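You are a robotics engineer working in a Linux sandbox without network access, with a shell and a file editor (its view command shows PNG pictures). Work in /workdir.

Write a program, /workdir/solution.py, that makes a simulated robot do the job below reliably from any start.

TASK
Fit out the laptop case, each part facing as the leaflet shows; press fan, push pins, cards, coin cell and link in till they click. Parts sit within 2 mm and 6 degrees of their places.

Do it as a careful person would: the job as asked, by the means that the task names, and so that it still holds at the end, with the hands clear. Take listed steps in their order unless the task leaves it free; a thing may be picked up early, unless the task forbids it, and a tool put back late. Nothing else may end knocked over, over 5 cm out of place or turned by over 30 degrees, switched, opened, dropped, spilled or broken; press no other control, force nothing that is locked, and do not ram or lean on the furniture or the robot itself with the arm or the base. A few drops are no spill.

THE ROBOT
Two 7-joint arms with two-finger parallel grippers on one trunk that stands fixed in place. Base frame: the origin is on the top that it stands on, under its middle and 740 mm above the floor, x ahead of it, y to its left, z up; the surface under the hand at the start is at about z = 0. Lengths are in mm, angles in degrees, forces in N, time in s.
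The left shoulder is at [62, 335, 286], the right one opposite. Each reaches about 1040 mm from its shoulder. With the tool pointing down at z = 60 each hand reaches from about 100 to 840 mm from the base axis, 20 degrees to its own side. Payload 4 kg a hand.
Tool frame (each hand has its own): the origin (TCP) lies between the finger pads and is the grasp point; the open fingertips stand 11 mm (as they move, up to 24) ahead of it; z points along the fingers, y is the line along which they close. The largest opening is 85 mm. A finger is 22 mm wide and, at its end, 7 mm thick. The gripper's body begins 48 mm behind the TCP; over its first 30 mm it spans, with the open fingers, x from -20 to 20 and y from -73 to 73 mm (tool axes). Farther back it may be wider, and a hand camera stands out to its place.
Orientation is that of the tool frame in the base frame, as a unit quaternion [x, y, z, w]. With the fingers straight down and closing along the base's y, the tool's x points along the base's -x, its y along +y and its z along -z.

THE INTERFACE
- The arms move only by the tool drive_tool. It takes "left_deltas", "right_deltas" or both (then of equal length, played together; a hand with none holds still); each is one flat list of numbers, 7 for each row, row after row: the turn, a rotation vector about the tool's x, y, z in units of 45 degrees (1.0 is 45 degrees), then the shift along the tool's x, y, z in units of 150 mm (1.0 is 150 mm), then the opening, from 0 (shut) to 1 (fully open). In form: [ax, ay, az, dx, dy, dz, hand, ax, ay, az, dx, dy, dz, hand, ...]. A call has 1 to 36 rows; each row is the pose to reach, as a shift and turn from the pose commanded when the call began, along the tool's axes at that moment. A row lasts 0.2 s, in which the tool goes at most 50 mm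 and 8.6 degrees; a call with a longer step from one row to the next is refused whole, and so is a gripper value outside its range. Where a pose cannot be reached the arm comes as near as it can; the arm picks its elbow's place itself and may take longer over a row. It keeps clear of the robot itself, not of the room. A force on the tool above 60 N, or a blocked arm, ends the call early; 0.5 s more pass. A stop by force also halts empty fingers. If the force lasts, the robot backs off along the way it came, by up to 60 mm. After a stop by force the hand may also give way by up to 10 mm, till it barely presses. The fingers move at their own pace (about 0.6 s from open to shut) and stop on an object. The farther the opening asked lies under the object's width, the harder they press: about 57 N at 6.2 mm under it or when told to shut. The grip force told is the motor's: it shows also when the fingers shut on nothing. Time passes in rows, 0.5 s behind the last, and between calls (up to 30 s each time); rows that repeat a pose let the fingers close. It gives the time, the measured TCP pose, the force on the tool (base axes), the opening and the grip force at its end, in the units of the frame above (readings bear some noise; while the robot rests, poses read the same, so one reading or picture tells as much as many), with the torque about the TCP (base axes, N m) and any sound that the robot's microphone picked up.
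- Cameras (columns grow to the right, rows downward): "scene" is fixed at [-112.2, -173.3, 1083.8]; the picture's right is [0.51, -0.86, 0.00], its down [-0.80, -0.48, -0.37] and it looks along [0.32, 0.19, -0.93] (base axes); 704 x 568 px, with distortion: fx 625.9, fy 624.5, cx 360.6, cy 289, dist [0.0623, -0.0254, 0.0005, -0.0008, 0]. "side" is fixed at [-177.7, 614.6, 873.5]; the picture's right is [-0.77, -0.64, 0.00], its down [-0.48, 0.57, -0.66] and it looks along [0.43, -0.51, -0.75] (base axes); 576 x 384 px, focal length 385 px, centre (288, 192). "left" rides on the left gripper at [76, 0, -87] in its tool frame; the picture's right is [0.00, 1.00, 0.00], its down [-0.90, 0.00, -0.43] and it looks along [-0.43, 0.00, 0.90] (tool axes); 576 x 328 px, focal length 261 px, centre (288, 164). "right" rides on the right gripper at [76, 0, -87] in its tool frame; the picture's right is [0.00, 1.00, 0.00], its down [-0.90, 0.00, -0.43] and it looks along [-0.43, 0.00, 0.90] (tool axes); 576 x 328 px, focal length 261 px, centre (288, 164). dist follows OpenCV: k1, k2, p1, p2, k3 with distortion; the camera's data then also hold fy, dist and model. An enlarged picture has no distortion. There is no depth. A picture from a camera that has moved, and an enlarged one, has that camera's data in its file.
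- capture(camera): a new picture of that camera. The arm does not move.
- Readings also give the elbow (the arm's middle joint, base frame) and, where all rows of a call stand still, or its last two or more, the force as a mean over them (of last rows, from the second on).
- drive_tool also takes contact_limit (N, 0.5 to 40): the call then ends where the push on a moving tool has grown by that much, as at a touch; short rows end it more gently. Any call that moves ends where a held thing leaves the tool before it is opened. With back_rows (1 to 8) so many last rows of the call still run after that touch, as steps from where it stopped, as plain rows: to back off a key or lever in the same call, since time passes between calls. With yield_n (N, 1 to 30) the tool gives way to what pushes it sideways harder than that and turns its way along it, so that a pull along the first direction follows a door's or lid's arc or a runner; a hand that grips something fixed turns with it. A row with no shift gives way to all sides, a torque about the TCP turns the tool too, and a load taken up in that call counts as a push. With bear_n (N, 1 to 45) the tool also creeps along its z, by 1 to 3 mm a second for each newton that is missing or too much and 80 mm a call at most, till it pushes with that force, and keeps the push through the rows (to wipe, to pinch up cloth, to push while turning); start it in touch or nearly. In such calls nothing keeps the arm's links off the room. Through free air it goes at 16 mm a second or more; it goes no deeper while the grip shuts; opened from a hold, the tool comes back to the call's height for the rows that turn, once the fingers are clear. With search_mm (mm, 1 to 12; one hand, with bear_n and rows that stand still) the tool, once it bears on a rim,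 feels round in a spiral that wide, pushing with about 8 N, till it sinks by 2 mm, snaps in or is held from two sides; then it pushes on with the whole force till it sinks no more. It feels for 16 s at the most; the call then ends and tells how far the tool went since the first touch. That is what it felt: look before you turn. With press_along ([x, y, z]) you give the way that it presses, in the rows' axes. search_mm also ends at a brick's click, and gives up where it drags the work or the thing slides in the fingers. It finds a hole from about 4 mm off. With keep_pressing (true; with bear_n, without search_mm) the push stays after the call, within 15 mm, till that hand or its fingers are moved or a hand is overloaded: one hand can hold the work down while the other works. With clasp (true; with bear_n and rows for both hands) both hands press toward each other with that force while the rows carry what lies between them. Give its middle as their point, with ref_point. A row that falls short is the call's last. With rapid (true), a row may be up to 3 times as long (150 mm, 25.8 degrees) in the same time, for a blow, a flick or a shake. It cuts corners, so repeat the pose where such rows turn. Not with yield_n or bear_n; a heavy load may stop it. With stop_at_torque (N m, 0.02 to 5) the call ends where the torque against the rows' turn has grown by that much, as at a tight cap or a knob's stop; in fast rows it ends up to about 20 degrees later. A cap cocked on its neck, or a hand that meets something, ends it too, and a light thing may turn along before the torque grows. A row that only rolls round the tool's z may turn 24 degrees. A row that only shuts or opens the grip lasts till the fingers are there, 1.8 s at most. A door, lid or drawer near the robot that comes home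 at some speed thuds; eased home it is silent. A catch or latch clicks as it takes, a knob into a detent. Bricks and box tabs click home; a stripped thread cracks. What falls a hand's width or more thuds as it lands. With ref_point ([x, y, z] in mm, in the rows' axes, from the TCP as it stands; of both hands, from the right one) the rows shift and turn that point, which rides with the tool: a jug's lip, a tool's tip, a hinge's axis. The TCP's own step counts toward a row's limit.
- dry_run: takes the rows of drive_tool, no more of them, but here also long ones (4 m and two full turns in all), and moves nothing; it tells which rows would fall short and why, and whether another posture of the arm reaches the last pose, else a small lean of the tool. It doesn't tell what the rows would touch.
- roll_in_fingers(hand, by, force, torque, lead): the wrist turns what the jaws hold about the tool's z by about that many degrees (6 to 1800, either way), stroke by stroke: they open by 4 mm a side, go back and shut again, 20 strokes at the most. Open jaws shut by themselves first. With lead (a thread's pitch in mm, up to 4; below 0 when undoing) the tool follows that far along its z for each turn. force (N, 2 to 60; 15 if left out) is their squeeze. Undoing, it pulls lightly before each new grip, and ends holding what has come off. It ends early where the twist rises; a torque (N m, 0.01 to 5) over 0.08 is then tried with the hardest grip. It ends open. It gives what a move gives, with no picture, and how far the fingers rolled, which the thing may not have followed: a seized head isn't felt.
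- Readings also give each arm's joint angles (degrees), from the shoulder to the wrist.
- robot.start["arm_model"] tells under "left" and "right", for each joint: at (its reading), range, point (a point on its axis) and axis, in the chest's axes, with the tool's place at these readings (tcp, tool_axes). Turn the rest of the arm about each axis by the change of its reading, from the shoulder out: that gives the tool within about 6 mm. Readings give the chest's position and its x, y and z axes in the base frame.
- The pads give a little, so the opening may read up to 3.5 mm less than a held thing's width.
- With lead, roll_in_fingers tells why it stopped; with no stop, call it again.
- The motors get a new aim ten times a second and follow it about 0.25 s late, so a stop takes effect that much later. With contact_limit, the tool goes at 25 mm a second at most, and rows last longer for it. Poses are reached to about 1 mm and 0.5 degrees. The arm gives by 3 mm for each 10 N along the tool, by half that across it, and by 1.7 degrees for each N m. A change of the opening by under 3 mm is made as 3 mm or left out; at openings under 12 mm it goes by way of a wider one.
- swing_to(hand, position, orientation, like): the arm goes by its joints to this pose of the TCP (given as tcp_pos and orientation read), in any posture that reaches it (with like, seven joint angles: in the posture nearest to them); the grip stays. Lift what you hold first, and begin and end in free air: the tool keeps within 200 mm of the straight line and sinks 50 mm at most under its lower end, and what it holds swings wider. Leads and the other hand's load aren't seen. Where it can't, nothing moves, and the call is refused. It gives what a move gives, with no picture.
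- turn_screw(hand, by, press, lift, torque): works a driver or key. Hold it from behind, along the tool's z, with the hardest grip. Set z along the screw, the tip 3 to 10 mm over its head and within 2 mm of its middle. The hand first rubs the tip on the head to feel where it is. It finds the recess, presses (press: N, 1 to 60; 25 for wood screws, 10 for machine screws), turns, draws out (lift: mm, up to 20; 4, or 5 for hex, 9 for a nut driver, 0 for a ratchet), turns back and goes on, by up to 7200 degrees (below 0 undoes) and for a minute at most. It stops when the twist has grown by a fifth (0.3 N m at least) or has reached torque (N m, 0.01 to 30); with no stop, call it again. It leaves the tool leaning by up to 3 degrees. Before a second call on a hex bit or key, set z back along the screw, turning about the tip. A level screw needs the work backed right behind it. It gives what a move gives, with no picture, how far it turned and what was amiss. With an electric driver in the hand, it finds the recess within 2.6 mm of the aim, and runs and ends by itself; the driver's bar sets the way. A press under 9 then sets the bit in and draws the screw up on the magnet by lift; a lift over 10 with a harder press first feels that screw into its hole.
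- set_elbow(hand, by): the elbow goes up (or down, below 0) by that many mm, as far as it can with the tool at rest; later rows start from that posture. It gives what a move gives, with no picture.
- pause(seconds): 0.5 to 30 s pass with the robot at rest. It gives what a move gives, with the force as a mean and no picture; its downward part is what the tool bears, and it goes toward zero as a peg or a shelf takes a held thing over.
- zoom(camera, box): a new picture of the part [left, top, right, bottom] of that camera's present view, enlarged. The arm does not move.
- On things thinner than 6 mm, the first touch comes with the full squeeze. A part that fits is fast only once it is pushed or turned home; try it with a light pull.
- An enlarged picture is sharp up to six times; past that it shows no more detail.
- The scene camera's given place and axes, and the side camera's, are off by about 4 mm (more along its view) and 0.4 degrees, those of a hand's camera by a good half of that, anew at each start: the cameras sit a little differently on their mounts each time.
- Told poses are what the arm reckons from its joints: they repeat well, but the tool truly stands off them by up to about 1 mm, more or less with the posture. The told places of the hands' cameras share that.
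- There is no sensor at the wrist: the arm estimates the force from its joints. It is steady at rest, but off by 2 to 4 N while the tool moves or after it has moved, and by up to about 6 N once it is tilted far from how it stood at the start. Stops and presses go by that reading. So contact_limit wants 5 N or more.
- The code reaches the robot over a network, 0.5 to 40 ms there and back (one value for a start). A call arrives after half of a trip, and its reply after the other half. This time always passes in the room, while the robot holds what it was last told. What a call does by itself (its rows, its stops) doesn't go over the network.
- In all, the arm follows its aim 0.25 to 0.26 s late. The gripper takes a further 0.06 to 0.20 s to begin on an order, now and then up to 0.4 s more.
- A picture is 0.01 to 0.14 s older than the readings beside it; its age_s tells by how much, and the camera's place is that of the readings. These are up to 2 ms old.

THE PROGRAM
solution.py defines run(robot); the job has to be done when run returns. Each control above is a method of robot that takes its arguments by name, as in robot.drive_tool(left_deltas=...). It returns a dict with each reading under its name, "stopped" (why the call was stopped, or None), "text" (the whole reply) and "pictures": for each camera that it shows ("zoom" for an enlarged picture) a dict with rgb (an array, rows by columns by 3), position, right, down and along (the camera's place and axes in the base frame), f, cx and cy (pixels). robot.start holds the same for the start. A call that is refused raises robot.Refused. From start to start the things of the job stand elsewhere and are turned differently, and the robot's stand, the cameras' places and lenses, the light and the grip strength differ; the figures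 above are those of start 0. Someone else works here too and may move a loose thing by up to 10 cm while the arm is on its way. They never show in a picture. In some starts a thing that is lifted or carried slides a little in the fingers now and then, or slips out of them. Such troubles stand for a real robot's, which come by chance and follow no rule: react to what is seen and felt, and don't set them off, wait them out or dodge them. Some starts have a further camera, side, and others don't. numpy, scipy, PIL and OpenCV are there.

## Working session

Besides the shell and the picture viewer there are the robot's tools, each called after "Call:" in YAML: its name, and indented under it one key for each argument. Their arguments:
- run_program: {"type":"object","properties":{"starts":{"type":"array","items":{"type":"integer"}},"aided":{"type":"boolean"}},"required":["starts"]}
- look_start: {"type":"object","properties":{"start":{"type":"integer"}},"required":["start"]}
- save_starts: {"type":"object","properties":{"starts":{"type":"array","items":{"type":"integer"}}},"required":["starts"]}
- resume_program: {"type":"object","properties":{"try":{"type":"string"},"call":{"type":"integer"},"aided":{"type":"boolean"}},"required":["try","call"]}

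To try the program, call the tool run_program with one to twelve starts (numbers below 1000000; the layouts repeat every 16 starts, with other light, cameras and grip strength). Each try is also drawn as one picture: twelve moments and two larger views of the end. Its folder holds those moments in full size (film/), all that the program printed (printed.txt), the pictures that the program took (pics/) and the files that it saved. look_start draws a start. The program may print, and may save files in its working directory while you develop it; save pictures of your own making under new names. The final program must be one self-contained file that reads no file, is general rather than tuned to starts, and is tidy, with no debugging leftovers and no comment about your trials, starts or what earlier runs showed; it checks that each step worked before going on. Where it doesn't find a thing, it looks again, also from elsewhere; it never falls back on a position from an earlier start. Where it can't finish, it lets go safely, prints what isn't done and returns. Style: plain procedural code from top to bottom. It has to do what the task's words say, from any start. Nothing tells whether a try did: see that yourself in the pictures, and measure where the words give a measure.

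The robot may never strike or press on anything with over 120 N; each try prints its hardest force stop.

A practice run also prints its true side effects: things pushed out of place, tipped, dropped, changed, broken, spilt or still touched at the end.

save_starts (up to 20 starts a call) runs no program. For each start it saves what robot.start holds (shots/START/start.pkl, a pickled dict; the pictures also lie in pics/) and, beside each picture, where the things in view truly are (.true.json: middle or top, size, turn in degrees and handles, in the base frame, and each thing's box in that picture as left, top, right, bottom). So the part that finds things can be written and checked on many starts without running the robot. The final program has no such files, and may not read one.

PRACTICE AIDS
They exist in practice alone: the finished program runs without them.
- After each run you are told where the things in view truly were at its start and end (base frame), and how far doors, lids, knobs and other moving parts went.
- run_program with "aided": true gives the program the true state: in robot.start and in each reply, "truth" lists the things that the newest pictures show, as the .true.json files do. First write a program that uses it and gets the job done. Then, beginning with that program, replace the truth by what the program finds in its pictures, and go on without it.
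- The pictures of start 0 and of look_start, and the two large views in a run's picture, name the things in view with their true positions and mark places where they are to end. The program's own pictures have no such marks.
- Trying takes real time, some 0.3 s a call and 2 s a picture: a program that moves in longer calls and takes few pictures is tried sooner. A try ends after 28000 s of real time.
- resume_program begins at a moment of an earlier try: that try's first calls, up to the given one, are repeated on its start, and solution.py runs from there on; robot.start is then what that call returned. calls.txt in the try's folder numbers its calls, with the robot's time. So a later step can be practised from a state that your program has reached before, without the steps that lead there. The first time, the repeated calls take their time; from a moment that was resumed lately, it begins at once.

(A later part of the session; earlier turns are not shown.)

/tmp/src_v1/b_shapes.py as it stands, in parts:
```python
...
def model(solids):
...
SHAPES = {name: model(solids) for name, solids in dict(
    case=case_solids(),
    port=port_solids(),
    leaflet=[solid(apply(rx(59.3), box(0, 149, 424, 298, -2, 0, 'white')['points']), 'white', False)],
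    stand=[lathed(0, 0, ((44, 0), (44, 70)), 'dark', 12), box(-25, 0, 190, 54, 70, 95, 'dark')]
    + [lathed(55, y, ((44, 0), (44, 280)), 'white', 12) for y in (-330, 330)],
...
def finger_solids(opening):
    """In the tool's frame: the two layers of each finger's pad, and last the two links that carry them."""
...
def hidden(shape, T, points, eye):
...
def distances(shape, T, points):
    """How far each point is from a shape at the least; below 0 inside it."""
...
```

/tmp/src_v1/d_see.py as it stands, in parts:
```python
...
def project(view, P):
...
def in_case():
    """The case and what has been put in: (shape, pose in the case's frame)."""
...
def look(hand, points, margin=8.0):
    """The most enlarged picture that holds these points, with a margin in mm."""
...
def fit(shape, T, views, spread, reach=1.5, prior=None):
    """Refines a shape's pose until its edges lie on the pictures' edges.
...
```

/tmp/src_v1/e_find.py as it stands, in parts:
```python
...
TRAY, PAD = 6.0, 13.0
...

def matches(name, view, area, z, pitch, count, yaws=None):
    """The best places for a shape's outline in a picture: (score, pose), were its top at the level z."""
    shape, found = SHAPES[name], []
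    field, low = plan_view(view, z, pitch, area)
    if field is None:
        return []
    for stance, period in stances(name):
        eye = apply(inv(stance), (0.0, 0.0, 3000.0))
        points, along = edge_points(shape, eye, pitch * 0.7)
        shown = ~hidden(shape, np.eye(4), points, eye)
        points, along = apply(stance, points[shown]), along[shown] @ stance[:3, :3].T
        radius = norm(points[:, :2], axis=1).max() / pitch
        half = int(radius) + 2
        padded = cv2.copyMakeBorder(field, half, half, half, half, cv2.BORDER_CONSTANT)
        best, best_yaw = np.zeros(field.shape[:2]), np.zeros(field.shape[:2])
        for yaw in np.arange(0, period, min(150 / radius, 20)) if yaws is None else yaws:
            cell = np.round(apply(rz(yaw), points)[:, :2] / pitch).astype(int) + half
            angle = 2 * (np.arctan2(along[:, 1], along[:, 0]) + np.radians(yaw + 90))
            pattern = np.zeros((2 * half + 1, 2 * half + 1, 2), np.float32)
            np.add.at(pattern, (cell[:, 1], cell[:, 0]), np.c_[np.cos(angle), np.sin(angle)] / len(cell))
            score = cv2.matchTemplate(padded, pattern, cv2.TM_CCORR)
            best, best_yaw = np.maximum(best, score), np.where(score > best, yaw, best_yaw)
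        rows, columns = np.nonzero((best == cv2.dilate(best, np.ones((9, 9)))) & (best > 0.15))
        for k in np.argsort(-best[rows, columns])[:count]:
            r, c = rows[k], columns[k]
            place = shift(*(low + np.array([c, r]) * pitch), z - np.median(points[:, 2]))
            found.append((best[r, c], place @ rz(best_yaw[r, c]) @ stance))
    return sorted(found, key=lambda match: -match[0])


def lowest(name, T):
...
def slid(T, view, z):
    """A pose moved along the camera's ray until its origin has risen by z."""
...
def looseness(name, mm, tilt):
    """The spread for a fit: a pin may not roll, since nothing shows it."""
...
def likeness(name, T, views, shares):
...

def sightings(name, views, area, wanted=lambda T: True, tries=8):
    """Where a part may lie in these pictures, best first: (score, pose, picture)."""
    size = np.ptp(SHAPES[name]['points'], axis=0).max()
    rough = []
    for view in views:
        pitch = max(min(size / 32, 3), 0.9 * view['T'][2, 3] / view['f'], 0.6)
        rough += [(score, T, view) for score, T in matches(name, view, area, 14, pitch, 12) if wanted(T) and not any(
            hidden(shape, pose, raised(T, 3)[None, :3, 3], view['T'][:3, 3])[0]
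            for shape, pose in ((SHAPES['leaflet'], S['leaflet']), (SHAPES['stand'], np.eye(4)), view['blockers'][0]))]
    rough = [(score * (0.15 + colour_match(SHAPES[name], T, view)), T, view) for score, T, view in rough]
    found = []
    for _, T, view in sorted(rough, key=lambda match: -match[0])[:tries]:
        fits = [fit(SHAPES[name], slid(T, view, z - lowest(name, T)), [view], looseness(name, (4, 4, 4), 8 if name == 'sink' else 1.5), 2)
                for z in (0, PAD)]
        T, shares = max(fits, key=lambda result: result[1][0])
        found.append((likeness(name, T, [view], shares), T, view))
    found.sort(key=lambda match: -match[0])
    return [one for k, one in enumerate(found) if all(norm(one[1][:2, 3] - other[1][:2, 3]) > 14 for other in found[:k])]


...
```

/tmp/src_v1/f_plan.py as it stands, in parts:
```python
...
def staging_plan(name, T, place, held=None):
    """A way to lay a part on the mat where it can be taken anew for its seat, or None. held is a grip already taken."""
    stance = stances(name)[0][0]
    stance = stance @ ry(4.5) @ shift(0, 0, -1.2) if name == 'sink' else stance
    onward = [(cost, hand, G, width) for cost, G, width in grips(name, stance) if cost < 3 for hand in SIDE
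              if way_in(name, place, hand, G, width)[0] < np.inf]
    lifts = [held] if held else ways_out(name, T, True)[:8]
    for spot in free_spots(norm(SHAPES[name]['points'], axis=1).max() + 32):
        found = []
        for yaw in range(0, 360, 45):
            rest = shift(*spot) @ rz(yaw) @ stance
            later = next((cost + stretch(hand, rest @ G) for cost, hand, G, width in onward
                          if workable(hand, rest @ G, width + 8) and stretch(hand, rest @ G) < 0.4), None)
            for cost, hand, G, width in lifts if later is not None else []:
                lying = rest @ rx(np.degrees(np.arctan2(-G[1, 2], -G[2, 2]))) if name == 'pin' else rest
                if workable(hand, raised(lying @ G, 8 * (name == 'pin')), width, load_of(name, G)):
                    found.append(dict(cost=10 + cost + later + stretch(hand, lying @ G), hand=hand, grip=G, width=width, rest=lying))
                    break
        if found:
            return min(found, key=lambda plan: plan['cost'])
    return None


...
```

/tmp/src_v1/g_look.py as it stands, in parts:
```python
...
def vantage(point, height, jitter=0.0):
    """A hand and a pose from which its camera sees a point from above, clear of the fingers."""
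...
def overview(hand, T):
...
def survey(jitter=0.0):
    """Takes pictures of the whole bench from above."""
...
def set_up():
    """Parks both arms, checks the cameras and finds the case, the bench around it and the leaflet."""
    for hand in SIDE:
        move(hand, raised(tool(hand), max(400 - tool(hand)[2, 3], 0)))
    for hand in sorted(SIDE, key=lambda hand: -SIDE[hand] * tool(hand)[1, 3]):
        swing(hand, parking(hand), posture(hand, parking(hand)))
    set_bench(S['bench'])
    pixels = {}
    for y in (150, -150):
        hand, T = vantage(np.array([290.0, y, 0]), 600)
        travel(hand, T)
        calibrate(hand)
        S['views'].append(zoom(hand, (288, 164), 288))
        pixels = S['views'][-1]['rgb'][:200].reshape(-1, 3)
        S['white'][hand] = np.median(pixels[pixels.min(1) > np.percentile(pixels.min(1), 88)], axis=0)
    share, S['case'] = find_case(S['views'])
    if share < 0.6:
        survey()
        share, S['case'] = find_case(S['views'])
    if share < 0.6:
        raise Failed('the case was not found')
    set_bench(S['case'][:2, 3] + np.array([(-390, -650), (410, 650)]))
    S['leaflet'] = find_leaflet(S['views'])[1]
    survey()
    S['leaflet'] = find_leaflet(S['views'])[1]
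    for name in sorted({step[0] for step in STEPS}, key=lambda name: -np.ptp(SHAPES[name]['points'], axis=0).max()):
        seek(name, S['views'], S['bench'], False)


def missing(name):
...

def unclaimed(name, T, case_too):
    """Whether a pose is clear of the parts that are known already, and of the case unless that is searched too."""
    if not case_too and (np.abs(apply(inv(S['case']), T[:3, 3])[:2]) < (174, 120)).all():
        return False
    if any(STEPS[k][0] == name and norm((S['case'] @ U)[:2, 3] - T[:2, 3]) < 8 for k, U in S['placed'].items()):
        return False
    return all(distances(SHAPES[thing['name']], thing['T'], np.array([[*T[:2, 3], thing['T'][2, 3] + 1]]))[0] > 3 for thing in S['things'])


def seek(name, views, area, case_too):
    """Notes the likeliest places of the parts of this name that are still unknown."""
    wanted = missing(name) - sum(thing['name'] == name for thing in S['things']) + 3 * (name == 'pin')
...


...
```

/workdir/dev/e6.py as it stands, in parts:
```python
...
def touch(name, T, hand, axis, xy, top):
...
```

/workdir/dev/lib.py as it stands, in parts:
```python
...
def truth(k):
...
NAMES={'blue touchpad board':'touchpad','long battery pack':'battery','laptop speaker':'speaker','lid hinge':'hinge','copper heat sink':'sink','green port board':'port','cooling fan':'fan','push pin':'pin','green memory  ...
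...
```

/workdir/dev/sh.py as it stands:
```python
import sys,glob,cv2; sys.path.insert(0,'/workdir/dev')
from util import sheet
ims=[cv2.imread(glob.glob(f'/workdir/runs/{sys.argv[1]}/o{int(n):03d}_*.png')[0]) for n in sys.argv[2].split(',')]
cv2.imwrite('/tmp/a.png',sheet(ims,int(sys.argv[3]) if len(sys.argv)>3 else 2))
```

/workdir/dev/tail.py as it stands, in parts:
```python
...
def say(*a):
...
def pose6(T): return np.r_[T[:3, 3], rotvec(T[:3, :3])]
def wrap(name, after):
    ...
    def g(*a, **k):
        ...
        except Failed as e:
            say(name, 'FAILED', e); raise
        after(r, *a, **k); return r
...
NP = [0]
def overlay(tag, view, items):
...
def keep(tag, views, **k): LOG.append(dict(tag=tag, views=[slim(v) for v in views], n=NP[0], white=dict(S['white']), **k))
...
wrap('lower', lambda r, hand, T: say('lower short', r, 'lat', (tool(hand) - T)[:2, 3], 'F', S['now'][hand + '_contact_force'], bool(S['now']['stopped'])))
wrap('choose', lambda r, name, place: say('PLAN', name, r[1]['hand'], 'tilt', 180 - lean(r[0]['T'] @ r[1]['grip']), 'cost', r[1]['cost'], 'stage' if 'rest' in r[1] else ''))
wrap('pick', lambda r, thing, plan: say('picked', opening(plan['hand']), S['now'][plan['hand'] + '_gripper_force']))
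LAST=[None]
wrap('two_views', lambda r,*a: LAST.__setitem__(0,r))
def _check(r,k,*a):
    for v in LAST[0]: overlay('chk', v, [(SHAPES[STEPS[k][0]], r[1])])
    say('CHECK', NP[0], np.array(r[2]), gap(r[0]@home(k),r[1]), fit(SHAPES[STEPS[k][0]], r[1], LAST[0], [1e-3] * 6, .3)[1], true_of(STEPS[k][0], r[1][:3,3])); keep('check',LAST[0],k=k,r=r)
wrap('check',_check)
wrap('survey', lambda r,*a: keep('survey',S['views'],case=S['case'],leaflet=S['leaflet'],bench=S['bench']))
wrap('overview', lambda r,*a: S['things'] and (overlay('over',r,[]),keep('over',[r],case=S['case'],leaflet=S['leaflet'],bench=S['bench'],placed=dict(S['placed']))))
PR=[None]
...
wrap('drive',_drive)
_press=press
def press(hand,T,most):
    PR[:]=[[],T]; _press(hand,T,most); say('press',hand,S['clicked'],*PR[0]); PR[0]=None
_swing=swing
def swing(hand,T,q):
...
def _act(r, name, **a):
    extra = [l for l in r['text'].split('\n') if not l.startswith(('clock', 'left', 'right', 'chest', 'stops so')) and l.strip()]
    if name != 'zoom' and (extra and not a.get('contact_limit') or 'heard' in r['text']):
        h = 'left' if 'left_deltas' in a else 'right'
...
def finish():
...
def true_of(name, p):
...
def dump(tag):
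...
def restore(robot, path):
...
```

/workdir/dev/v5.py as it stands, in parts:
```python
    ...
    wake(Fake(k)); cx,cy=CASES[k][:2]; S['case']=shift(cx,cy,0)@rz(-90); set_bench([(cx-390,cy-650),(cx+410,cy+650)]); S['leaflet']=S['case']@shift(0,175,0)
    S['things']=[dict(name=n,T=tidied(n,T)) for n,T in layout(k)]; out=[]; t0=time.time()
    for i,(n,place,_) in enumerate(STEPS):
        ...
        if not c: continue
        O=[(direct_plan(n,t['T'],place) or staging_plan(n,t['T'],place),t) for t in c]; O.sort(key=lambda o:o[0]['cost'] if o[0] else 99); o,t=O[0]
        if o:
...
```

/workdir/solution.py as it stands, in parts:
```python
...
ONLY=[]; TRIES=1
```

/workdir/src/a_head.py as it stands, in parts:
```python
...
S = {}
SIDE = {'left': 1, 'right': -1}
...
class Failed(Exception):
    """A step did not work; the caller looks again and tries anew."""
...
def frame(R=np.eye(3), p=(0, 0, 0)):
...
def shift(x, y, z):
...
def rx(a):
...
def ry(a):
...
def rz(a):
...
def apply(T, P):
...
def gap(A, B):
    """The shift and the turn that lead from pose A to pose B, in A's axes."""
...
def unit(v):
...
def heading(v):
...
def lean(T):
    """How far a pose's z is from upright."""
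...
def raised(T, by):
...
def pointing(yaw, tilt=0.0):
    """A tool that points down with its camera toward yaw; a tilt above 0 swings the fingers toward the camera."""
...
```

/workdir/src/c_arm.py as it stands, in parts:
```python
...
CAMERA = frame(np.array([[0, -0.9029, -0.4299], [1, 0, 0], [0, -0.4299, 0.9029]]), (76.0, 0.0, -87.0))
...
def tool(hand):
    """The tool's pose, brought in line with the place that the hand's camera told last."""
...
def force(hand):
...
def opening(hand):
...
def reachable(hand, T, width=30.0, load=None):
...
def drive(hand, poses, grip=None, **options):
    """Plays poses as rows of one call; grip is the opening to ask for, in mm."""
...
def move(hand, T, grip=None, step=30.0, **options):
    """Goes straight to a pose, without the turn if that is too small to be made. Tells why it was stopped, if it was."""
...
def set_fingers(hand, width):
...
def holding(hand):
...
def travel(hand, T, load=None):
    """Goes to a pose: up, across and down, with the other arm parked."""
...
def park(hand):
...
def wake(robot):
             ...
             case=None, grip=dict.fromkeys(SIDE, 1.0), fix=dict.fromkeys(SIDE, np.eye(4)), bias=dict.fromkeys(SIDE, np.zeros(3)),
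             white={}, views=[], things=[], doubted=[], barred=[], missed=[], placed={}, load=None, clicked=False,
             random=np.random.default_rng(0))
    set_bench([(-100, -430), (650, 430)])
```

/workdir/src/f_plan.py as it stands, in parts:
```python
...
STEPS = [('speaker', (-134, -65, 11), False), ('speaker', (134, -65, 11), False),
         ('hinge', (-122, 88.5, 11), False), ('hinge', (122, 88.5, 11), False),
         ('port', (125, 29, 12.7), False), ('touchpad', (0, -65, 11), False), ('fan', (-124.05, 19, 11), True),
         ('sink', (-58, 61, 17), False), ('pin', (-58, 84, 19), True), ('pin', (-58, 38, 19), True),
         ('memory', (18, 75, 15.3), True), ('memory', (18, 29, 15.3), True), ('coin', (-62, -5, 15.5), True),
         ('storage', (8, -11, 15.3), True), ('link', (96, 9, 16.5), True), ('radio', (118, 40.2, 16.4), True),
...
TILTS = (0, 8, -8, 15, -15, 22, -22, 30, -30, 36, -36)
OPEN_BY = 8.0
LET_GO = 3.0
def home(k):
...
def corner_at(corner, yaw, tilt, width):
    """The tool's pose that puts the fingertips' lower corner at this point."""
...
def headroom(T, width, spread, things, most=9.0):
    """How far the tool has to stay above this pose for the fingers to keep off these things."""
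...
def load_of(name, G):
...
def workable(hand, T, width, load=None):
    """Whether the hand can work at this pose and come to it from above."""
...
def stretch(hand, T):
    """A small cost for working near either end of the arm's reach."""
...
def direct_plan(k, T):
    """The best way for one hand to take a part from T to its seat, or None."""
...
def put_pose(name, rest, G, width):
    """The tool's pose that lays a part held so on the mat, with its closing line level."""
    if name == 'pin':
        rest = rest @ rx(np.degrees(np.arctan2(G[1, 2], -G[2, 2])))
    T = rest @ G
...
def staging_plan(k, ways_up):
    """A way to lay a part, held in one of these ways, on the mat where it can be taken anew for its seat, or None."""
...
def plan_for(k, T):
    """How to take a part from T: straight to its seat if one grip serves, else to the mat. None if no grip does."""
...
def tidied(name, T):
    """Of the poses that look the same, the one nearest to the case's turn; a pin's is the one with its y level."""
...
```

```bash
cd /workdir; python3 - <<'EOF'
s=open('/workdir/src/f_plan.py').read()
s=s.replace("np.arctan2(G[1, 2], -G[2, 2])","np.arctan2(-G[1, 2], -G[2, 2])")
open('/workdir/src/f_plan.py','w').write(s)
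s=open('/workdir/src/e_find.py').read()
s=s.replace("z, pitch, count, yaws=None","z, pitch, most, yaws=None").replace("columns])[:count]","columns])[:most]")
s=s.replace("""def sightings(name, views, area, wanted=lambda T: True, tries=8):
    \"\"\"Where a part may lie in these pictures, best first: (score, pose, picture).\"\"\"
    size = np.ptp(SHAPES[name]['points'], axis=0).max()
    rough = []
    for view in views:
        pitch = max(min(size / 32, 3),""","""def size_of(name):
    return np.ptp(SHAPES[name]['points'], axis=0).max()


def sightings(name, views, area, wanted, tilt):
    \"\"\"Where a part may lie in these pictures, best first: (score, pose, picture).\"\"\"
    rough = []
    for view in views:
        pitch = max(min(size_of(name) / 32, 3),""")
s=s.replace("key=lambda match: -match[0])[:tries]:","key=lambda match: -match[0])[:14]:")
s=s.replace("looseness(name, (4, 4, 4), 8 if name == 'sink' else 1.5), 2)","looseness(name, (4, 4, 4), tilt), 2)")
open('/workdir/src/e_find.py','w').write(s)
s=open('/workdir/src/g_look.py').read()
s=s.replace("    pixels = {}\n","")
s=s.replace("key=lambda name: -np.ptp(SHAPES[name]['points'], axis=0).max()):","key=lambda name: -size_of(name)):")
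i=s.index("def seek(name")
s=s[:i]+'''def seek(name, views, area, lost):
    """Notes the likeliest places of the parts of this name that are still unknown. A lost one may lie aslant, or in the case."""
    wanted = missing(name) - sum(thing['name'] == name and thing['score'] > 0.6 for thing in S['things']) + 3 * (name == 'pin' or lost)
    found = sightings(name, views, area, lambda T: unclaimed(name, T, lost), 10 if lost or name == 'sink' else 1.5)
    for score, T, view in found[:max(wanted, 0)]:
        score *= 0.7 ** sum(other == name and norm(T[:2, 3] - place) < 10 for other, place in S['doubted'])
        if score > (0.25 if lost else 0.4):
            note(name, T, score, view)


def note(name, T, score, view):
    S['things'].append(dict(name=name, T=tidied(name, T), score=score, view=view, seen_from=None))
    return S['things'][-1]


def forget(thing):
    S['things'] = [other for other in S['things'] if other is not thing]


def seek_around(name, point):
    """Looks for a part within a hand's length of a point."""
    view = overview(*vantage(np.array([*point[:2], 0]), 330, 15))
    S['things'] = [thing for thing in S['things'] if thing['name'] != name or thing['score'] > 0.6 or norm(thing['T'][:2, 3] - point[:2]) > 120]
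    seek(name, [view], (point[:2] - 190, point[:2] + 190), True)


def two_views(hand, pose, points, width):
    """Two close pictures of these points from well apart, with the tool turned as in this pose."""
    def serves(T):
        camera = dict(T=T @ CAMERA, f=261.4, c=np.array([288, 164]))
        apart = unit(camera['T'][:3, 3] - middle) @ unit((last @ CAMERA)[:3, 3] - middle) < np.cos(np.radians(13))
        return (apart and (np.abs(project(camera, middle) - (288, 130)) < (200, 105)).all()
                and not hidden(model(finger_solids(wide)), T, middle[None], camera['T'][:3, 3])[0] and reachable(hand, T, wide))

    last, middle, wide = raised(pose, 45), points.mean(0), min(width + 36, 85)
    offsets = [(-65, 0, 75), (-30, 55, 75), (-30, -55, 75), (-45, 0, 95), (0, 55, 60), (0, -55, 60), (45, 0, 60), (-35, 0, 45),
               (0, 40, 45), (0, -40, 45), (70, 0, 100), (0, 0, 130)]
    firsts = (shift(*apply(rz(heading(pose[:, 1]) + 90), offset)) @ pose for offset in offsets)
    first = next(filter(serves, firsts), None)
    if first is None:
        S['barred'].append((hand, pose))
        raise Failed('there is no second view')
    travel(hand, first)
    set_fingers(hand, wide)
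    views = [look(hand, points, 22)]
    if move(hand, last):
        raise Failed('stopped while looking')
    return views + [look(hand, points, 22)]


def locate(name, T, seen_in, views):
    """Fits a part that lies about at T to two close pictures, trying it level first: (likeness, pose)."""
    shape = SHAPES[name]
    outline = apply(T, shape['points'])[:, :2]
    area = outline.min(0) - 20, outline.max(0) + 20
    found = matches(name, views[1], area, 12, np.clip(size_of(name) / 45, 0.45, 2.5), 2)
    guesses = [(T, seen_in)] + [(U, views[1]) for _, U in found[:3 if name == 'pin' else 1]]
    best = (0.0, T)
    for slant in (0, 7, 15, 24, 35):
        for (guess, view), way in product(guesses, range(0, 360 if slant else 1, 45 if slant > 10 else 90)):
            aslant = shift(*guess[:3, 3]) @ rz(heading(guess[:, 0]) + way) @ rx(slant) @ rz(-heading(guess[:, 0]) - way) @ frame(guess[:3, :3])
            for z in (None, 0, TRAY, PAD, 19):
                start = aslant if z is None else slid(aslant, view, z - lowest(name, aslant))
                U, shares = fit(shape, start, views, looseness(name, (4, 4, 4), 6), 1.8)
                best = max(best, (likeness(name, U, views, shares), U), key=lambda result: result[0])
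                if best[0] > 0.8 and name != 'pin':
                    return best
        if best[0] > 0.68 or best[0] < 0.15:
            break
    return best


def examine(thing, hand, pose, width):
    """Looks closely at a part, from above the pose at which it is to be taken. If it is not there, looks around."""
    name = thing['name']
    views = two_views(hand, pose, apply(thing['T'], SHAPES[name]['points']), width)
    score, T = locate(name, thing['T'], thing['view'], views)
    if score < 0.5:
        forget(thing)
        S['doubted'].append((name, thing['T'][:2, 3]))
        return seek_around(name, thing['T'][:3, 3])
    T = tidied(name, fit(SHAPES[name], T, views, looseness(name, (3, 3, 3), 6), 0.6)[0])
    if np.sin(np.radians(lean(T))) * size_of(name) < 2 and T[2, 2] > 0:
        T = shift(*T[:3, 3]) @ rz(heading(T[:, 0]))
    thing.update(T=T, score=1 + score, view=views[1], seen_from=(hand, pose))
'''
open('/workdir/src/g_look.py','w').write(s)
EOF
cat > src/h_job.py <<'EOF'


# ---------------------------------------------------------------- handling the parts

HOVER = 12.0
PROUD = 1.3


def offsets(k, T):
    """How far a part at this pose in the case's frame is from its seat: sideways, upward and in its lean."""
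    name, points = STEPS[k][0], SHAPES[STEPS[k][0]]['points']
    moves = apply(T, points) - apply(home(k), points)
    sideways = norm(moves.mean(0)[:2]) if name in ('pin', 'coin') else norm(moves[:, :2], axis=1).max()
    return sideways, moves[:, 2].mean(), lean(T @ inv(home(k)))


def in_seat(k, T):
    """Whether a part at this pose in the case's frame needs no more than a push."""
    sideways, high, slant = offsets(k, T)
    return high < 4 and (sideways < 2.5 and slant < 18 if STEPS[k][0] == 'pin' else sideways < 1.8 and slant < 10)


def above(point):
    """A hand and a pose from which two close pictures of a point can be taken."""
    for tilt, yaw, hand in product(TILTS, range(0, 360, 45), SIDE):
        pose = shift(*point) @ pointing(yaw, tilt) @ shift(0, 0, -24)
        if workable(hand, pose, 50):
            return hand, pose
    return None


def choose(k):
    """Finds a part for this step and looks at it until there is a plan that has been seen from close by.
    What lies in the case is taken first. There is no plan for a part that lies in its seat already."""
    name = STEPS[k][0]
    for _ in range(12):
        things = [thing for thing in S['things'] if thing['name'] == name]
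        things.sort(key=lambda thing: -thing['score'] - (thing['score'] > 0.4) * within_case(thing['T']))
        if not things:
            survey(40)
            seek(name, S['views'], S['bench'], True)
            continue
        thing = things[0]
        if thing['seen_from'] and in_seat(k, inv(S['case']) @ thing['T']):
            return thing, None
        plan = plan_for(k, thing['T'])
        if plan:
            pose = thing['T'] @ plan['grip']
            if thing['seen_from'] and thing['seen_from'][0] == plan['hand']:
                d = gap(thing['seen_from'][1], pose)
                if norm(d[:3]) < 32 and norm(d[3:]) < 25:
                    return thing, plan
            examine(thing, plan['hand'], pose, plan['width'])
        elif not thing['seen_from'] and above(thing['T'][:3, 3]):
            examine(thing, *above(thing['T'][:3, 3]), 40)
        else:
            forget(thing)
            S['doubted'].append((name, thing['T'][:2, 3]))
    raise Failed(f'no {name} was found within reach')


def lower(hand, T):
    """Goes down to a pose unless something is touched first. Tells by how much it fell short."""
    before = force(hand)[2]
    for _ in range(3):
        if not move(hand, T, step=2.5, contact_limit=7) or force(hand)[2] - before > 3 or tool(hand)[2, 3] < T[2, 3] + 0.5:
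            break
    return tool(hand)[2, 3] - T[2, 3]


def pick(thing, plan):
    """Takes a part up and notes how it is held. Where the fingers have little room, they go down till they touch."""
    hand, width, pose = plan['hand'], plan['width'], thing['T'] @ plan['grip']
    thing['seen_from'] = None
    S['missed'].append(plan['kind'])
    if move(hand, raised(pose, 16), width + OPEN_BY):
        raise Failed('stopped above the part')
    move(hand, raised(pose, 10))
    deeper = min(plan['rise'], 0.9)
    if lower(hand, raised(pose, -deeper)) - deeper > max(plan['spare'] - plan['rise'], 1.2):
        raise Failed('the fingers met something')
    set_fingers(hand, width - 2.5 - 2 * (not plan['true']))
    if not holding(hand) or abs(opening(hand) - width) > (1.5 if plan['true'] else 4):
        set_fingers(hand, width + OPEN_BY)
        raise Failed('the grip did not take')
    G = plan['grip'].copy()
    G[:3, 3] += G[:3, :3] @ (gap(pose, tool(hand))[:3] * (1, 0, 1))
    forget(thing)
    S['load'] = dict(plan, name=thing['name'], grip=G, cost=0)
    if move(hand, raised(tool(hand), 20), step=8) or not holding(hand):
        raise Failed('the part was not lifted')
    S['missed'].pop()


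def in_hand(name, G, view):
    """The tool's pose in the held part's frame, as the picture shows it."""
    across = np.abs(G[:3, 1]) > 0.7
    spread = (*np.where(across, 0.3, (1.0, 1.0, 0.5)), *np.where(across, 2.5, 0.7))
    view, best = dict(view, blockers=view['blockers'][:1]), (0.0, None)
    for n, (a, x) in enumerate(product((0, 9, -9), (0, 3, -3, 6, -6, 10, -10))):
        start = view['tool'] @ shift(x, 0, 20) @ ry(a) @ shift(0, 0, -20) @ inv(G)
        T, shares = fit(SHAPES[name], start, [view], spread, 1.5)
        best = max(best, (shares[0] - 0.1 * (n > 0), T), key=lambda result: result[0])
        if best[0] > 0.72:
            break
    if best[0] < 0.35:
        raise Failed('the part does not show in the hand')
    return inv(best[1]) @ view['tool']


def case_in(views):
    """Where the case stands as these pictures have it."""
    fits = [fit(SHAPES['case'], S['case'] @ shift(*start), views, (2, 2, 0.8, 0.1, 0.1, 0.3), 1.8, S['case'])
            for start in ((0, 0, 0), (1.5, 0, 0), (-1.5, 0, 0), (0, 1.5, 0), (0, -1.5, 0))]
    return max(fits, key=lambda result: result[1].sum())[0]


def let_go(spread):
    hand, width = S['load']['hand'], S['load']['width']
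    S['load'] = None
    set_fingers(hand, width + spread)
    move(hand, raised(tool(hand), 16), step=5)


def line_up(seat):
    """Brings the held part over its seat by the picture. Gives the tool's pose at the seat."""
    name, hand = S['load']['name'], S['load']['hand']
    shape = SHAPES[name]
    for _ in range(4):
        if not holding(hand):
            raise Failed('the part slipped out')
        view = look(hand, np.r_[apply(tool(hand) @ inv(S['load']['grip']), shape['points']), apply(S['case'] @ seat, shape['points'])], 28)
        G = S['load']['grip'] = in_hand(name, S['load']['grip'], view)
        view['blockers'].append((shape, view['tool'] @ inv(G)))
        goal = case_in([view]) @ seat @ G
        d = gap(tool(hand), raised(goal, HOVER))
        if norm(d[:3]) < 3 and norm(d[3:]) < 1.5:
            break
        if not reachable(hand, goal, S['load']['width']) or move(hand, raised(goal, HOVER)):
            raise Failed('the part cannot be lined up')
    move(hand, raised(goal, HOVER - 3))
    return frame((tool(hand) @ inv(G))[:3, :3], (goal @ inv(G))[:3, 3]) @ G


def set_in(k, seat):
    """Carries the held part to its seat, lines it up and lets it in."""
    load, pressed = S['load'], STEPS[k][2]
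    hand = load['hand']
    travel(hand, raised(S['case'] @ seat @ load['grip'], HOVER), load_of(load['name'], load['grip']))
    for attempt in range(3):
        goal = line_up(seat)
        rise = max(headroom(seat @ load['grip'], load['width'], LET_GO, in_case()), PROUD * pressed)
        if rise > 6:
            raise Failed('the part has slid too far in the fingers')
        if lower(hand, raised(goal, rise + 0.2)) < 1.8 + 0.5 * attempt:
            return let_go(LET_GO)
        move(hand, raised(goal, HOVER))
    raise Failed('the part did not go into its seat')


def lay_down(rest):
    """Lays the held part on the mat."""
    name, hand, G, width = (S['load'][key] for key in ('name', 'hand', 'grip', 'width'))
    T = put_pose(name, rest, G, width)
    travel(hand, raised(T, 22), load_of(name, G))
    if not holding(hand):
        raise Failed('the part slipped out')
    lower(hand, T)
    let_go(OPEN_BY + 2)
    note(name, rest, 1, dict(T=tool(hand) @ CAMERA))


def press_pose(k, T):
    """A hand, and its pose in the case's frame, to press a part that lies at T in that frame: with the shut
    fingertips on its top, or for a pin with its head between them, so that they close the way it leans."""
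    name, place, _ = STEPS[k]
    top, found = apply(home(k), SHAPES[name]['points'])[:, 2].max(), []
    width, depth, first = (11, 3.8, heading(T[:, 0]) + 90) if name == 'pin' else (0, 0, 0)
    for hand, turned, tilt in product(SIDE, range(0, 360, 30 if name == 'pin' else 90), (0,) if name == 'pin' else (0, 12, -12)):
        local = corner_at((place[0] - 11 * (tilt == 0), place[1], top - depth), 0, tilt, width)
        local = shift(*place) @ rz(first + turned) @ shift(*-np.array(place)) @ local
        pose = S['case'] @ local
        if workable(hand, pose, width) and headroom(local, width, OPEN_BY * (name == 'pin'), in_case()) < 0.5:
            askew = 4 * np.sin(np.radians(turned)) ** 2 * (name == 'pin')
            found.append((stretch(hand, pose) + S['idle'][hand] + norm(gap(tool(hand), pose)[3:]) / 300 + askew + abs(tilt), hand, local))
    if not found:
        raise Failed('no hand reaches the part to press it')
    return min(found, key=lambda way: way[0])[1:]


def check(k, hand, pose):
    """Looks at a seat. Gives the case's pose, and the part's pose in its frame or None if the part is not there."""
    name, seat = STEPS[k][0], S['case'] @ home(k)
    shape = SHAPES[name]
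    views = two_views(hand, pose, apply(seat, shape['points']), 30)
    for view in views:
        view['blockers'].append((shape, seat))
    case = case_in(views)
    fits = [fit(shape, raised(case @ home(k), z), views, looseness(name, (2, 2, 2), 5), 1.5) for z in (0.6, 3)]
    T, shares = max(fits, key=lambda result: result[1].sum())
    return case, inv(case) @ T if likeness(name, T, views, shares) > 0.45 else None


def push(hand, most):
    """Pushes down, harder step by step and easing off what pushes sideways, until there is a click."""
    start, pushed = tool(hand)[:3, 3], np.zeros(3)
    for _ in range(14):
        load, slide = force(hand) - S['unloaded'], tool(hand)[:3, 3] - start
        if S['clicked'] or norm(load) > most - 2 or norm(slide[:2]) > 2.5 or slide[2] < -5:
            break
        step = np.r_[0.1 * load[:2] - 0.5 * slide[:2], -0.3 * np.clip(most - norm(load), 4, 8)]
        pushed += step
        if drive(hand, [shift(*step * part) @ tool(hand) for part in (0.5, 1, 1, 1)])['stopped']:
            return
    pushed -= tool(hand)[:3, 3] - start
    drive(hand, [shift(*-pushed * part) @ tool(hand) for part in (0.3, 0.6, 1)])


def press(name, hand, T, most):
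    """Presses a part home. A pin is held by its head meanwhile, which sets it upright."""
    width = (11 + OPEN_BY) * (name == 'pin')
    move(hand, raised(T, 12), width)
    set_fingers(hand, width)
    S['unloaded'] = force(hand)
    lower(hand, raised(T, PROUD * (name == 'pin')))
    if name == 'pin':
        set_fingers(hand, 5)
    if name != 'pin' or holding(hand):
        push(hand, most)
    if name == 'pin':
        set_fingers(hand, width)
    move(hand, raised(T, 14), step=5)


def settle(k, T):
    """Makes sure that a part let in about at T is home, pressing it if it is to click. If it is not, it counts as loose again."""
    name, _, pressed = STEPS[k]
    hand, local = press_pose(k, T)
    for attempt in range(4):
        case, T = check(k, hand, S['case'] @ local)
        if T is not None and S['clicked'] and pressed:
            return
        if T is None or not in_seat(k, T):
            break
        sideways, high, slant = offsets(k, T)
        if sideways < 1.5 and high < 1.5 and slant < 4 and (not pressed or attempt == 3):
            return
        if attempt < 3:
            press(name, hand, case @ local, 54 if pressed else 8)
    if not (S['clicked'] and pressed):
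        note(name, S['case'] @ (home(k) if T is None else T), 1, dict(T=tool(hand) @ CAMERA))
        raise Failed('the part is not home')


def recover(k):
    """After a step went wrong: lifts the hands, and lays down what is held or looks for what was lost."""
    load = S['load']
    lost = tool(load['hand']) @ inv(load['grip']) if load else None
    for hand in SIDE:
        if tool(hand)[2, 3] < 60:
            move(hand, raised(tool(hand), 25), step=8)
    if load and holding(load['hand']):
        plan = staging_plan(k, [load])
        if plan is None:
            raise Failed('there is nowhere to lay the part down')
        lay_down(plan['rest'])
    elif load:
        S['load'] = None
        seek_around(load['name'], lost[:3, 3])


def fit_part(k):
    """Does one of the leaflet's steps, by way of the mat if no one grip serves from where the part lies."""
    for _ in range(4):
        thing, plan = choose(k)
        if plan is None:
            forget(thing)
            return settle(k, inv(S['case']) @ thing['T'])
        pick(thing, plan)
        if 'seat' in plan:
            set_in(k, plan['seat'])
            return settle(k, plan['seat'])
        lay_down(plan['rest'])
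    raise Failed('no grip serves')
EOF
python3 - <<'EOF'
s=open('/workdir/src/g_look.py').read()
s=s.replace('''def unclaimed(name, T, case_too):''','''def within_case(T):
    return (np.abs(apply(inv(S['case']), T[:3, 3])[:2]) < (174, 120)).all()


def unclaimed(name, T, case_too):''')
s=s.replace("if not case_too and (np.abs(apply(inv(S['case']), T[:3, 3])[:2]) < (174, 120)).all():","if not case_too and within_case(T):")
s=s.replace("""    return all(distances(SHAPES[thing['name']], thing['T'], np.array([[*T[:2, 3], thing['T'][2, 3] + 1]]))[0] > 3 for thing in S['things'])""",
"""    return all(distances(SHAPES[thing['name']], thing['T'], np.array([[*T[:2, 3], thing['T'][2, 3] + 1]]))[0] > 3
               for thing in S['things'] if thing['name'] == name or not case_too)""")
open('/workdir/src/g_look.py','w').write(s)
s=open('/workdir/dev/v5.py').read()
s=s.replace("dict(name=n,T=tidied(n,T))","dict(name=n,T=tidied(n,T),score=1)").replace("(direct_plan(n,t['T'],place) or staging_plan(n,t['T'],place),t)","(plan_for(i,t['T']),t)")
open('/workdir/dev/v5.py','w').write(s)
EOF
(python3 dev/v5.py 0,1,2,3,4,5,6,7 > /tmp/v5a.txt 2>&1 &) ; python3 dev/v5.py 8,9,10,11,12,13,14,15; sleep 20; cat /tmp/v5a.txt
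```

```text
8 pin:r8/2.4 pin:r8/2.4 21s
9 hin:l22>(97,167) hin:l22>(97,191) pin:r8/2.4 pin:r22>(120,190) 69s
10 spe:l30 hin:l30>(41,199) fan:r30 pin:l8>(66,102) pin:l55>(67,175) bat:l22 50s
11 spe:l22 hin:l30>(27,119) pin:r8/2.4 pin:l15>(52,118) 22s
12 hin:r8>(93,97) hin:l8>(93,97) pin:l8/2.4 pin:r0>(118,96) 33s
13 pin:r8/2.4 pin:r8/2.4 14s
14 spe:l22 hin:r22>(83,199) hin:r30>(83,199) pin:l8/2.4 pin:l8>(108,126) 52s
15 pin:r8/2.4 pin:r8>(104,-108) 11s
0 hin:r8>(43,113) pin:r10>(67,87) pin:r8>(67,87) 27s
1 spe:l22 hin:r22>(89,203) hin:l30>(89,203) pin:r8/2.4 pin:r8/2.4 67s
2 pin:r8/2.4 pin:l8>(115,-7) 31s
3 sin:r22 pin:r8/2.4 pin:r30>(107,-1) 22s
4 spe:l22 hin:l22>(83,189) hin:l22 pin:r8/2.4 pin:l8/2.4 24s
5 pin:r30>(116,-178) PIN(490,-387) sto:r22 18s
6 hin:l15>(91,105) hin:l22>(91,105) pin:r8/2.4 pin:l8>(115,103) 30s
7 hin:r0>(79,105) hin:r8>(79,105) pin:l8/2.4 pin:r8/2.4 48s
```

```bash
cd /workdir; cat > /tmp/q.py <<'EOF'
exec(open('/workdir/dev/lib.py').read())
print(set(t['name'] for t in truth(5))-set(NAMES))
for k in (5,21): print([ (t['centre'],t['yaw'],t['tilt']) for t in truth(k) if t['name']=='push pin'])
EOF
python3 /tmp/q.py; grep -h "leaflet" runs/01[0-4]*/printed.txt | cut -c1-150; python3 -c "
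import cv2
a=cv2.imread('/workdir/shots/5/pics/000_scene.png'); b=cv2.imread('/workdir/shots/21/pics/000_scene.png')
import numpy as np
cv2.imwrite('/tmp/a.png',np.hstack([a,b]))"
```

```text
set()
[([532.0, -433.0, 6.0], 109.0, 90), ([490.0, -386.0, 6.0], 110.0, 90)]
[([532.0, -433.0, 6.0], 109.0, 90), ([490.0, -386.0, 6.0], 110.0, 90)]
[122] case [ 285.28 -200.74   -0.01    0.     -0.    -90.1 ] leaflet [-72. 160.   0.  -0.   0.   6.] {'left': array([230.56, 228.65, 222.12], dtype=fl
[121] case [ 284.94 -199.79   -0.      0.     -0.    -90.23] leaflet [-66. 165.   0.   0.  -0.   6.]
```

View /tmp/a.png

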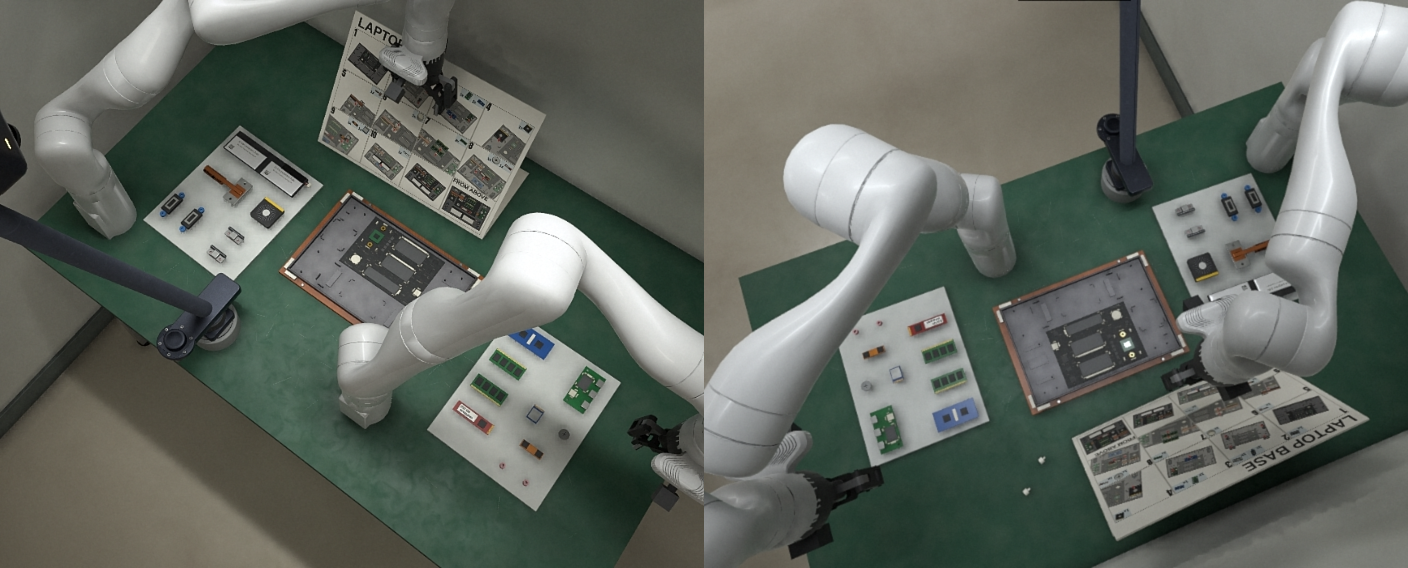

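```bash
cd /workdir; cat > src/i_run.py <<'EOF'


# ---------------------------------------------------------------- the job

def tried(action, times):
    """Does something, over again if it fails. Tells whether it worked."""
    for _ in range(times):
        try:
            action()
            return True
        except Failed as failure:
            print('trying again:', failure)
    return False


def do_step(k, seated=False):
    """Fits one part, mending what goes wrong on the way; a part that is in already is first looked at."""
    def attempt():
        nonlocal seated
        if seated:
            seated = False
            return settle(k, home(k))
        recover(k)
        fit_part(k)

    S['placed'].pop(k, None)
    S.update(clicked=k in S['latched'], barred=[], missed=[], doubted=[])
    if not tried(attempt, 12):
        return False
    S['placed'][k] = home(k)
    if S['clicked']:
        S['latched'].add(k)
    return True


def astray():
    """The steps whose parts do not show in their seats in pictures of the whole case. The battery hides the touchpad."""
    doubtful = [k for k, step in enumerate(STEPS) if step[0] != 'touchpad']
    for x in (-80, 80):
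        view = overview(*vantage(apply(S['case'], (x, 0, 15)), 290))
        case = case_in([view])
        for k in list(doubtful):
            name = STEPS[k][0]
            T, shares = fit(SHAPES[name], case @ home(k), [view], looseness(name, (2, 2, 0.3), 0.5), 1.5)
            if shares[0] > 0.5 and offsets(k, inv(case) @ T)[0] < 1.8:
                doubtful.remove(k)
    return doubtful


def fit_out():
    """Goes through the leaflet and then looks the whole work over. Gives the steps that are not done."""
    if not tried(set_up, 3):
        return list(range(len(STEPS)))
    for k in range(len(STEPS)):
        if not do_step(k):
            tried(lambda: put_away(k), 3)
            return list(range(k, len(STEPS)))
    doubtful = []
    tried(lambda: doubtful.extend(astray()), 3)
    return [k for k in doubtful if not do_step(k, seated=True)]


def run(robot):
    wake(robot)
    undone = fit_out()
    for hand in SIDE:
        tried(lambda: S['idle'][hand] or park(hand), 2)
    for k, (name, _, pressed) in enumerate(STEPS):
        if k in undone:
            print(f'not done: part {k + 1}, the {name}')
        elif pressed and k not in S['latched']:
            print(f'not sure: part {k + 1}, the {name}, sits in its place, but no click was heard')
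    if not undone:
        print('all parts are in')
EOF
python3 - <<'EOF'
s=open('/workdir/src/h_job.py').read()
a=s.index("def recover(k):"); b=s.index("def fit_part(k):")
s=s[:a]+'''def put_away(k):
    """Lifts the hands, and lays on the mat what is still held."""
    for hand in SIDE:
        if tool(hand)[2, 3] < 56:
            move(hand, raised(tool(hand), 22), step=8)
    if S['load'] and holding(S['load']['hand']):
        plan = staging_plan(k, [S['load']])
        if plan is None:
            raise Failed('there is nowhere to lay the part down')
        lay_down(plan['rest'])


def recover(k):
    """Clears up after a try that went wrong: frees the hands and looks for a part that was lost."""
    put_away(k)
    load, S['load'] = S['load'], None
    if load:
        seek_around(load['name'], (tool(load['hand']) @ inv(load['grip']))[:3, 3])


'''+s[b:]
open('/workdir/src/h_job.py','w').write(s)
s=open('/workdir/src/c_arm.py').read()
s=s.replace("load=None, clicked=False,\n             random","load=None, clicked=False,\n             latched=set(), random")
open('/workdir/src/c_arm.py','w').write(s)
s=open('/workdir/dev/tail.py').read()
s=s.replace("wrap('choose', lambda r, name, place: say('PLAN', name, r[1]['hand'], 'tilt', 180 - lean(r[0]['T'] @ r[1]['grip']), 'cost', r[1]['cost'], 'stage' if 'rest' in r[1] else ''))",
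"wrap('choose', lambda r, k: say('PLAN', r[1]['hand'], 'tilt', round(180 - lean(r[0]['T'] @ r[1]['grip'])), 'cost', r[1]['cost'], r[1]['kind'], 'rise', r[1]['rise'], ('stage', r[1]['rest'][:2,3].round()) if 'rest' in r[1] else '') if r[1] else say('PLAN seated'))")
a=s.index("def _check("); b=s.index("wrap('check',_check)")
s=s[:a]+'''def _check(r,k,*a):
    T=r[0]@(home(k) if r[1] is None else r[1])
    for v in LAST[0]: overlay('chk', v, [(SHAPES[STEPS[k][0]], T)])
    say('CHECK', NP[0], None if r[1] is None else np.array(offsets(k,r[1])), fit(SHAPES[STEPS[k][0]], T, LAST[0], [1e-3] * 6, .3)[1], true_of(STEPS[k][0], T[:3,3])); keep('check',LAST[0],k=k,r=r)
'''+s[b:]
a=s.index("_press=press"); b=s.index("_swing=swing")
s=s[:a]+'''_press=press
def press(name,hand,T,most):
    PR[:]=[[],T]; _press(name,hand,T,most); say('press',hand,S['clicked'],*(PR[0] if len(PR[0])<5 else PR[0][:1]+PR[0][-3:])); PR[0]=None
'''+s[b:]
s=s.replace("say(name, 'FAILED', e); raise","name in ('pick','choose') or say(name, 'FAILED', e); raise")
s=s.replace("if name != 'zoom' and (extra and","extra = [l for l in extra if not l.startswith('truth')]\n    if name != 'zoom' and (extra and")
open('/workdir/dev/tail.py','w').write(s)
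EOF
cat > dev/r1.py <<'EOF'
_do_step, _set_in, _run, _set_up = do_step, set_in, run, set_up
DROPPED = set()
def set_in(k, seat):
    if k in DROPS and k not in DROPPED:
        DROPPED.add(k); load = S['load']; hand = load['hand']; rng = np.random.default_rng(k + SEED)
        B = S['case'] @ seat @ load['grip']
        for _ in range(30):
            f = rng.uniform(0.0, 0.9); T = B.copy(); T[:2, 3] += f * (tool(hand) - B)[:2, 3]; T[2, 3] = max(65, B[2, 3] + 25)
            if workable(hand, T, load['width'], load_of(load['name'], load['grip'])): break
        travel(hand, T, load_of(load['name'], load['grip'])); set_fingers(hand, load['width'] + 10)
        say('DROP at', (inv(S['case']) @ T @ inv(load['grip']))[:3, 3].round()); raise Failed('practice drop')
    return _set_in(k, seat)
def do_step(k, seated=False):
    if k not in ONLY: return True
    if RESUME and k in S['placed'] and not seated: return True
    say('======', k, STEPS[k][0]); dump(k); r = _do_step(k, seated)
    if not r: say('GAVE UP', k); tried(lambda: put_away(k), 2)
    return True
def tried(action, times):
    for _ in range(min(times, TRIES)):
        try: action(); return True
        except Failed as e: say('failed:', e)
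    return False
def set_up():
    if not RESUME: _set_up(); say('case', pose6(S['case']), 'leaflet', gap(S['case'], S['leaflet']))
_wake = wake
def wake(robot):
    restore(robot, '/workdir/runs/' + RESUME + '.pkl') if RESUME else _wake(robot)
wrap('astray', lambda r: say('astray', r))
def run(robot):
    try: _run(robot)
    except Exception: traceback.print_exc(file=__import__('sys').stdout)
    finish()
    print('.\n' * 1000)
EOF
cat > dev/mk.sh <<'EOF'
# usage: mk.sh "python settings" [runner]
cd /workdir; (cat src/*.py dev/tail.py dev/${2:-r1}.py; echo "ONLY=range(17); TRIES=6; DROPS=[]; SEED=0; RESUME=None"; echo "$1") > solution.py; python3 -c "import solution"
EOF
cat > dev/pl.sh <<'EOF'
#!/bin/bash
sed 's/stops so far: [0-9]*, the hardest at [0-9]* N//; s/  */ /g; s/\[ /[/g' /workdir/runs/$1*/printed.txt | grep -v "^\[[0-9]*\] \(swing_to\|drive_tool\) \[.*\] *$" | grep -v "^\.\?$" | grep -v "^\[[0-9]*\] case \[.*\] \[" | cut -c1-${2:-190}
EOF
sed -i "s#runs/{sys.argv\[1\]}/#runs/{sys.argv[1]}*/#" dev/sh.py; bash dev/mk.sh ""
```

```text
(no output)
```

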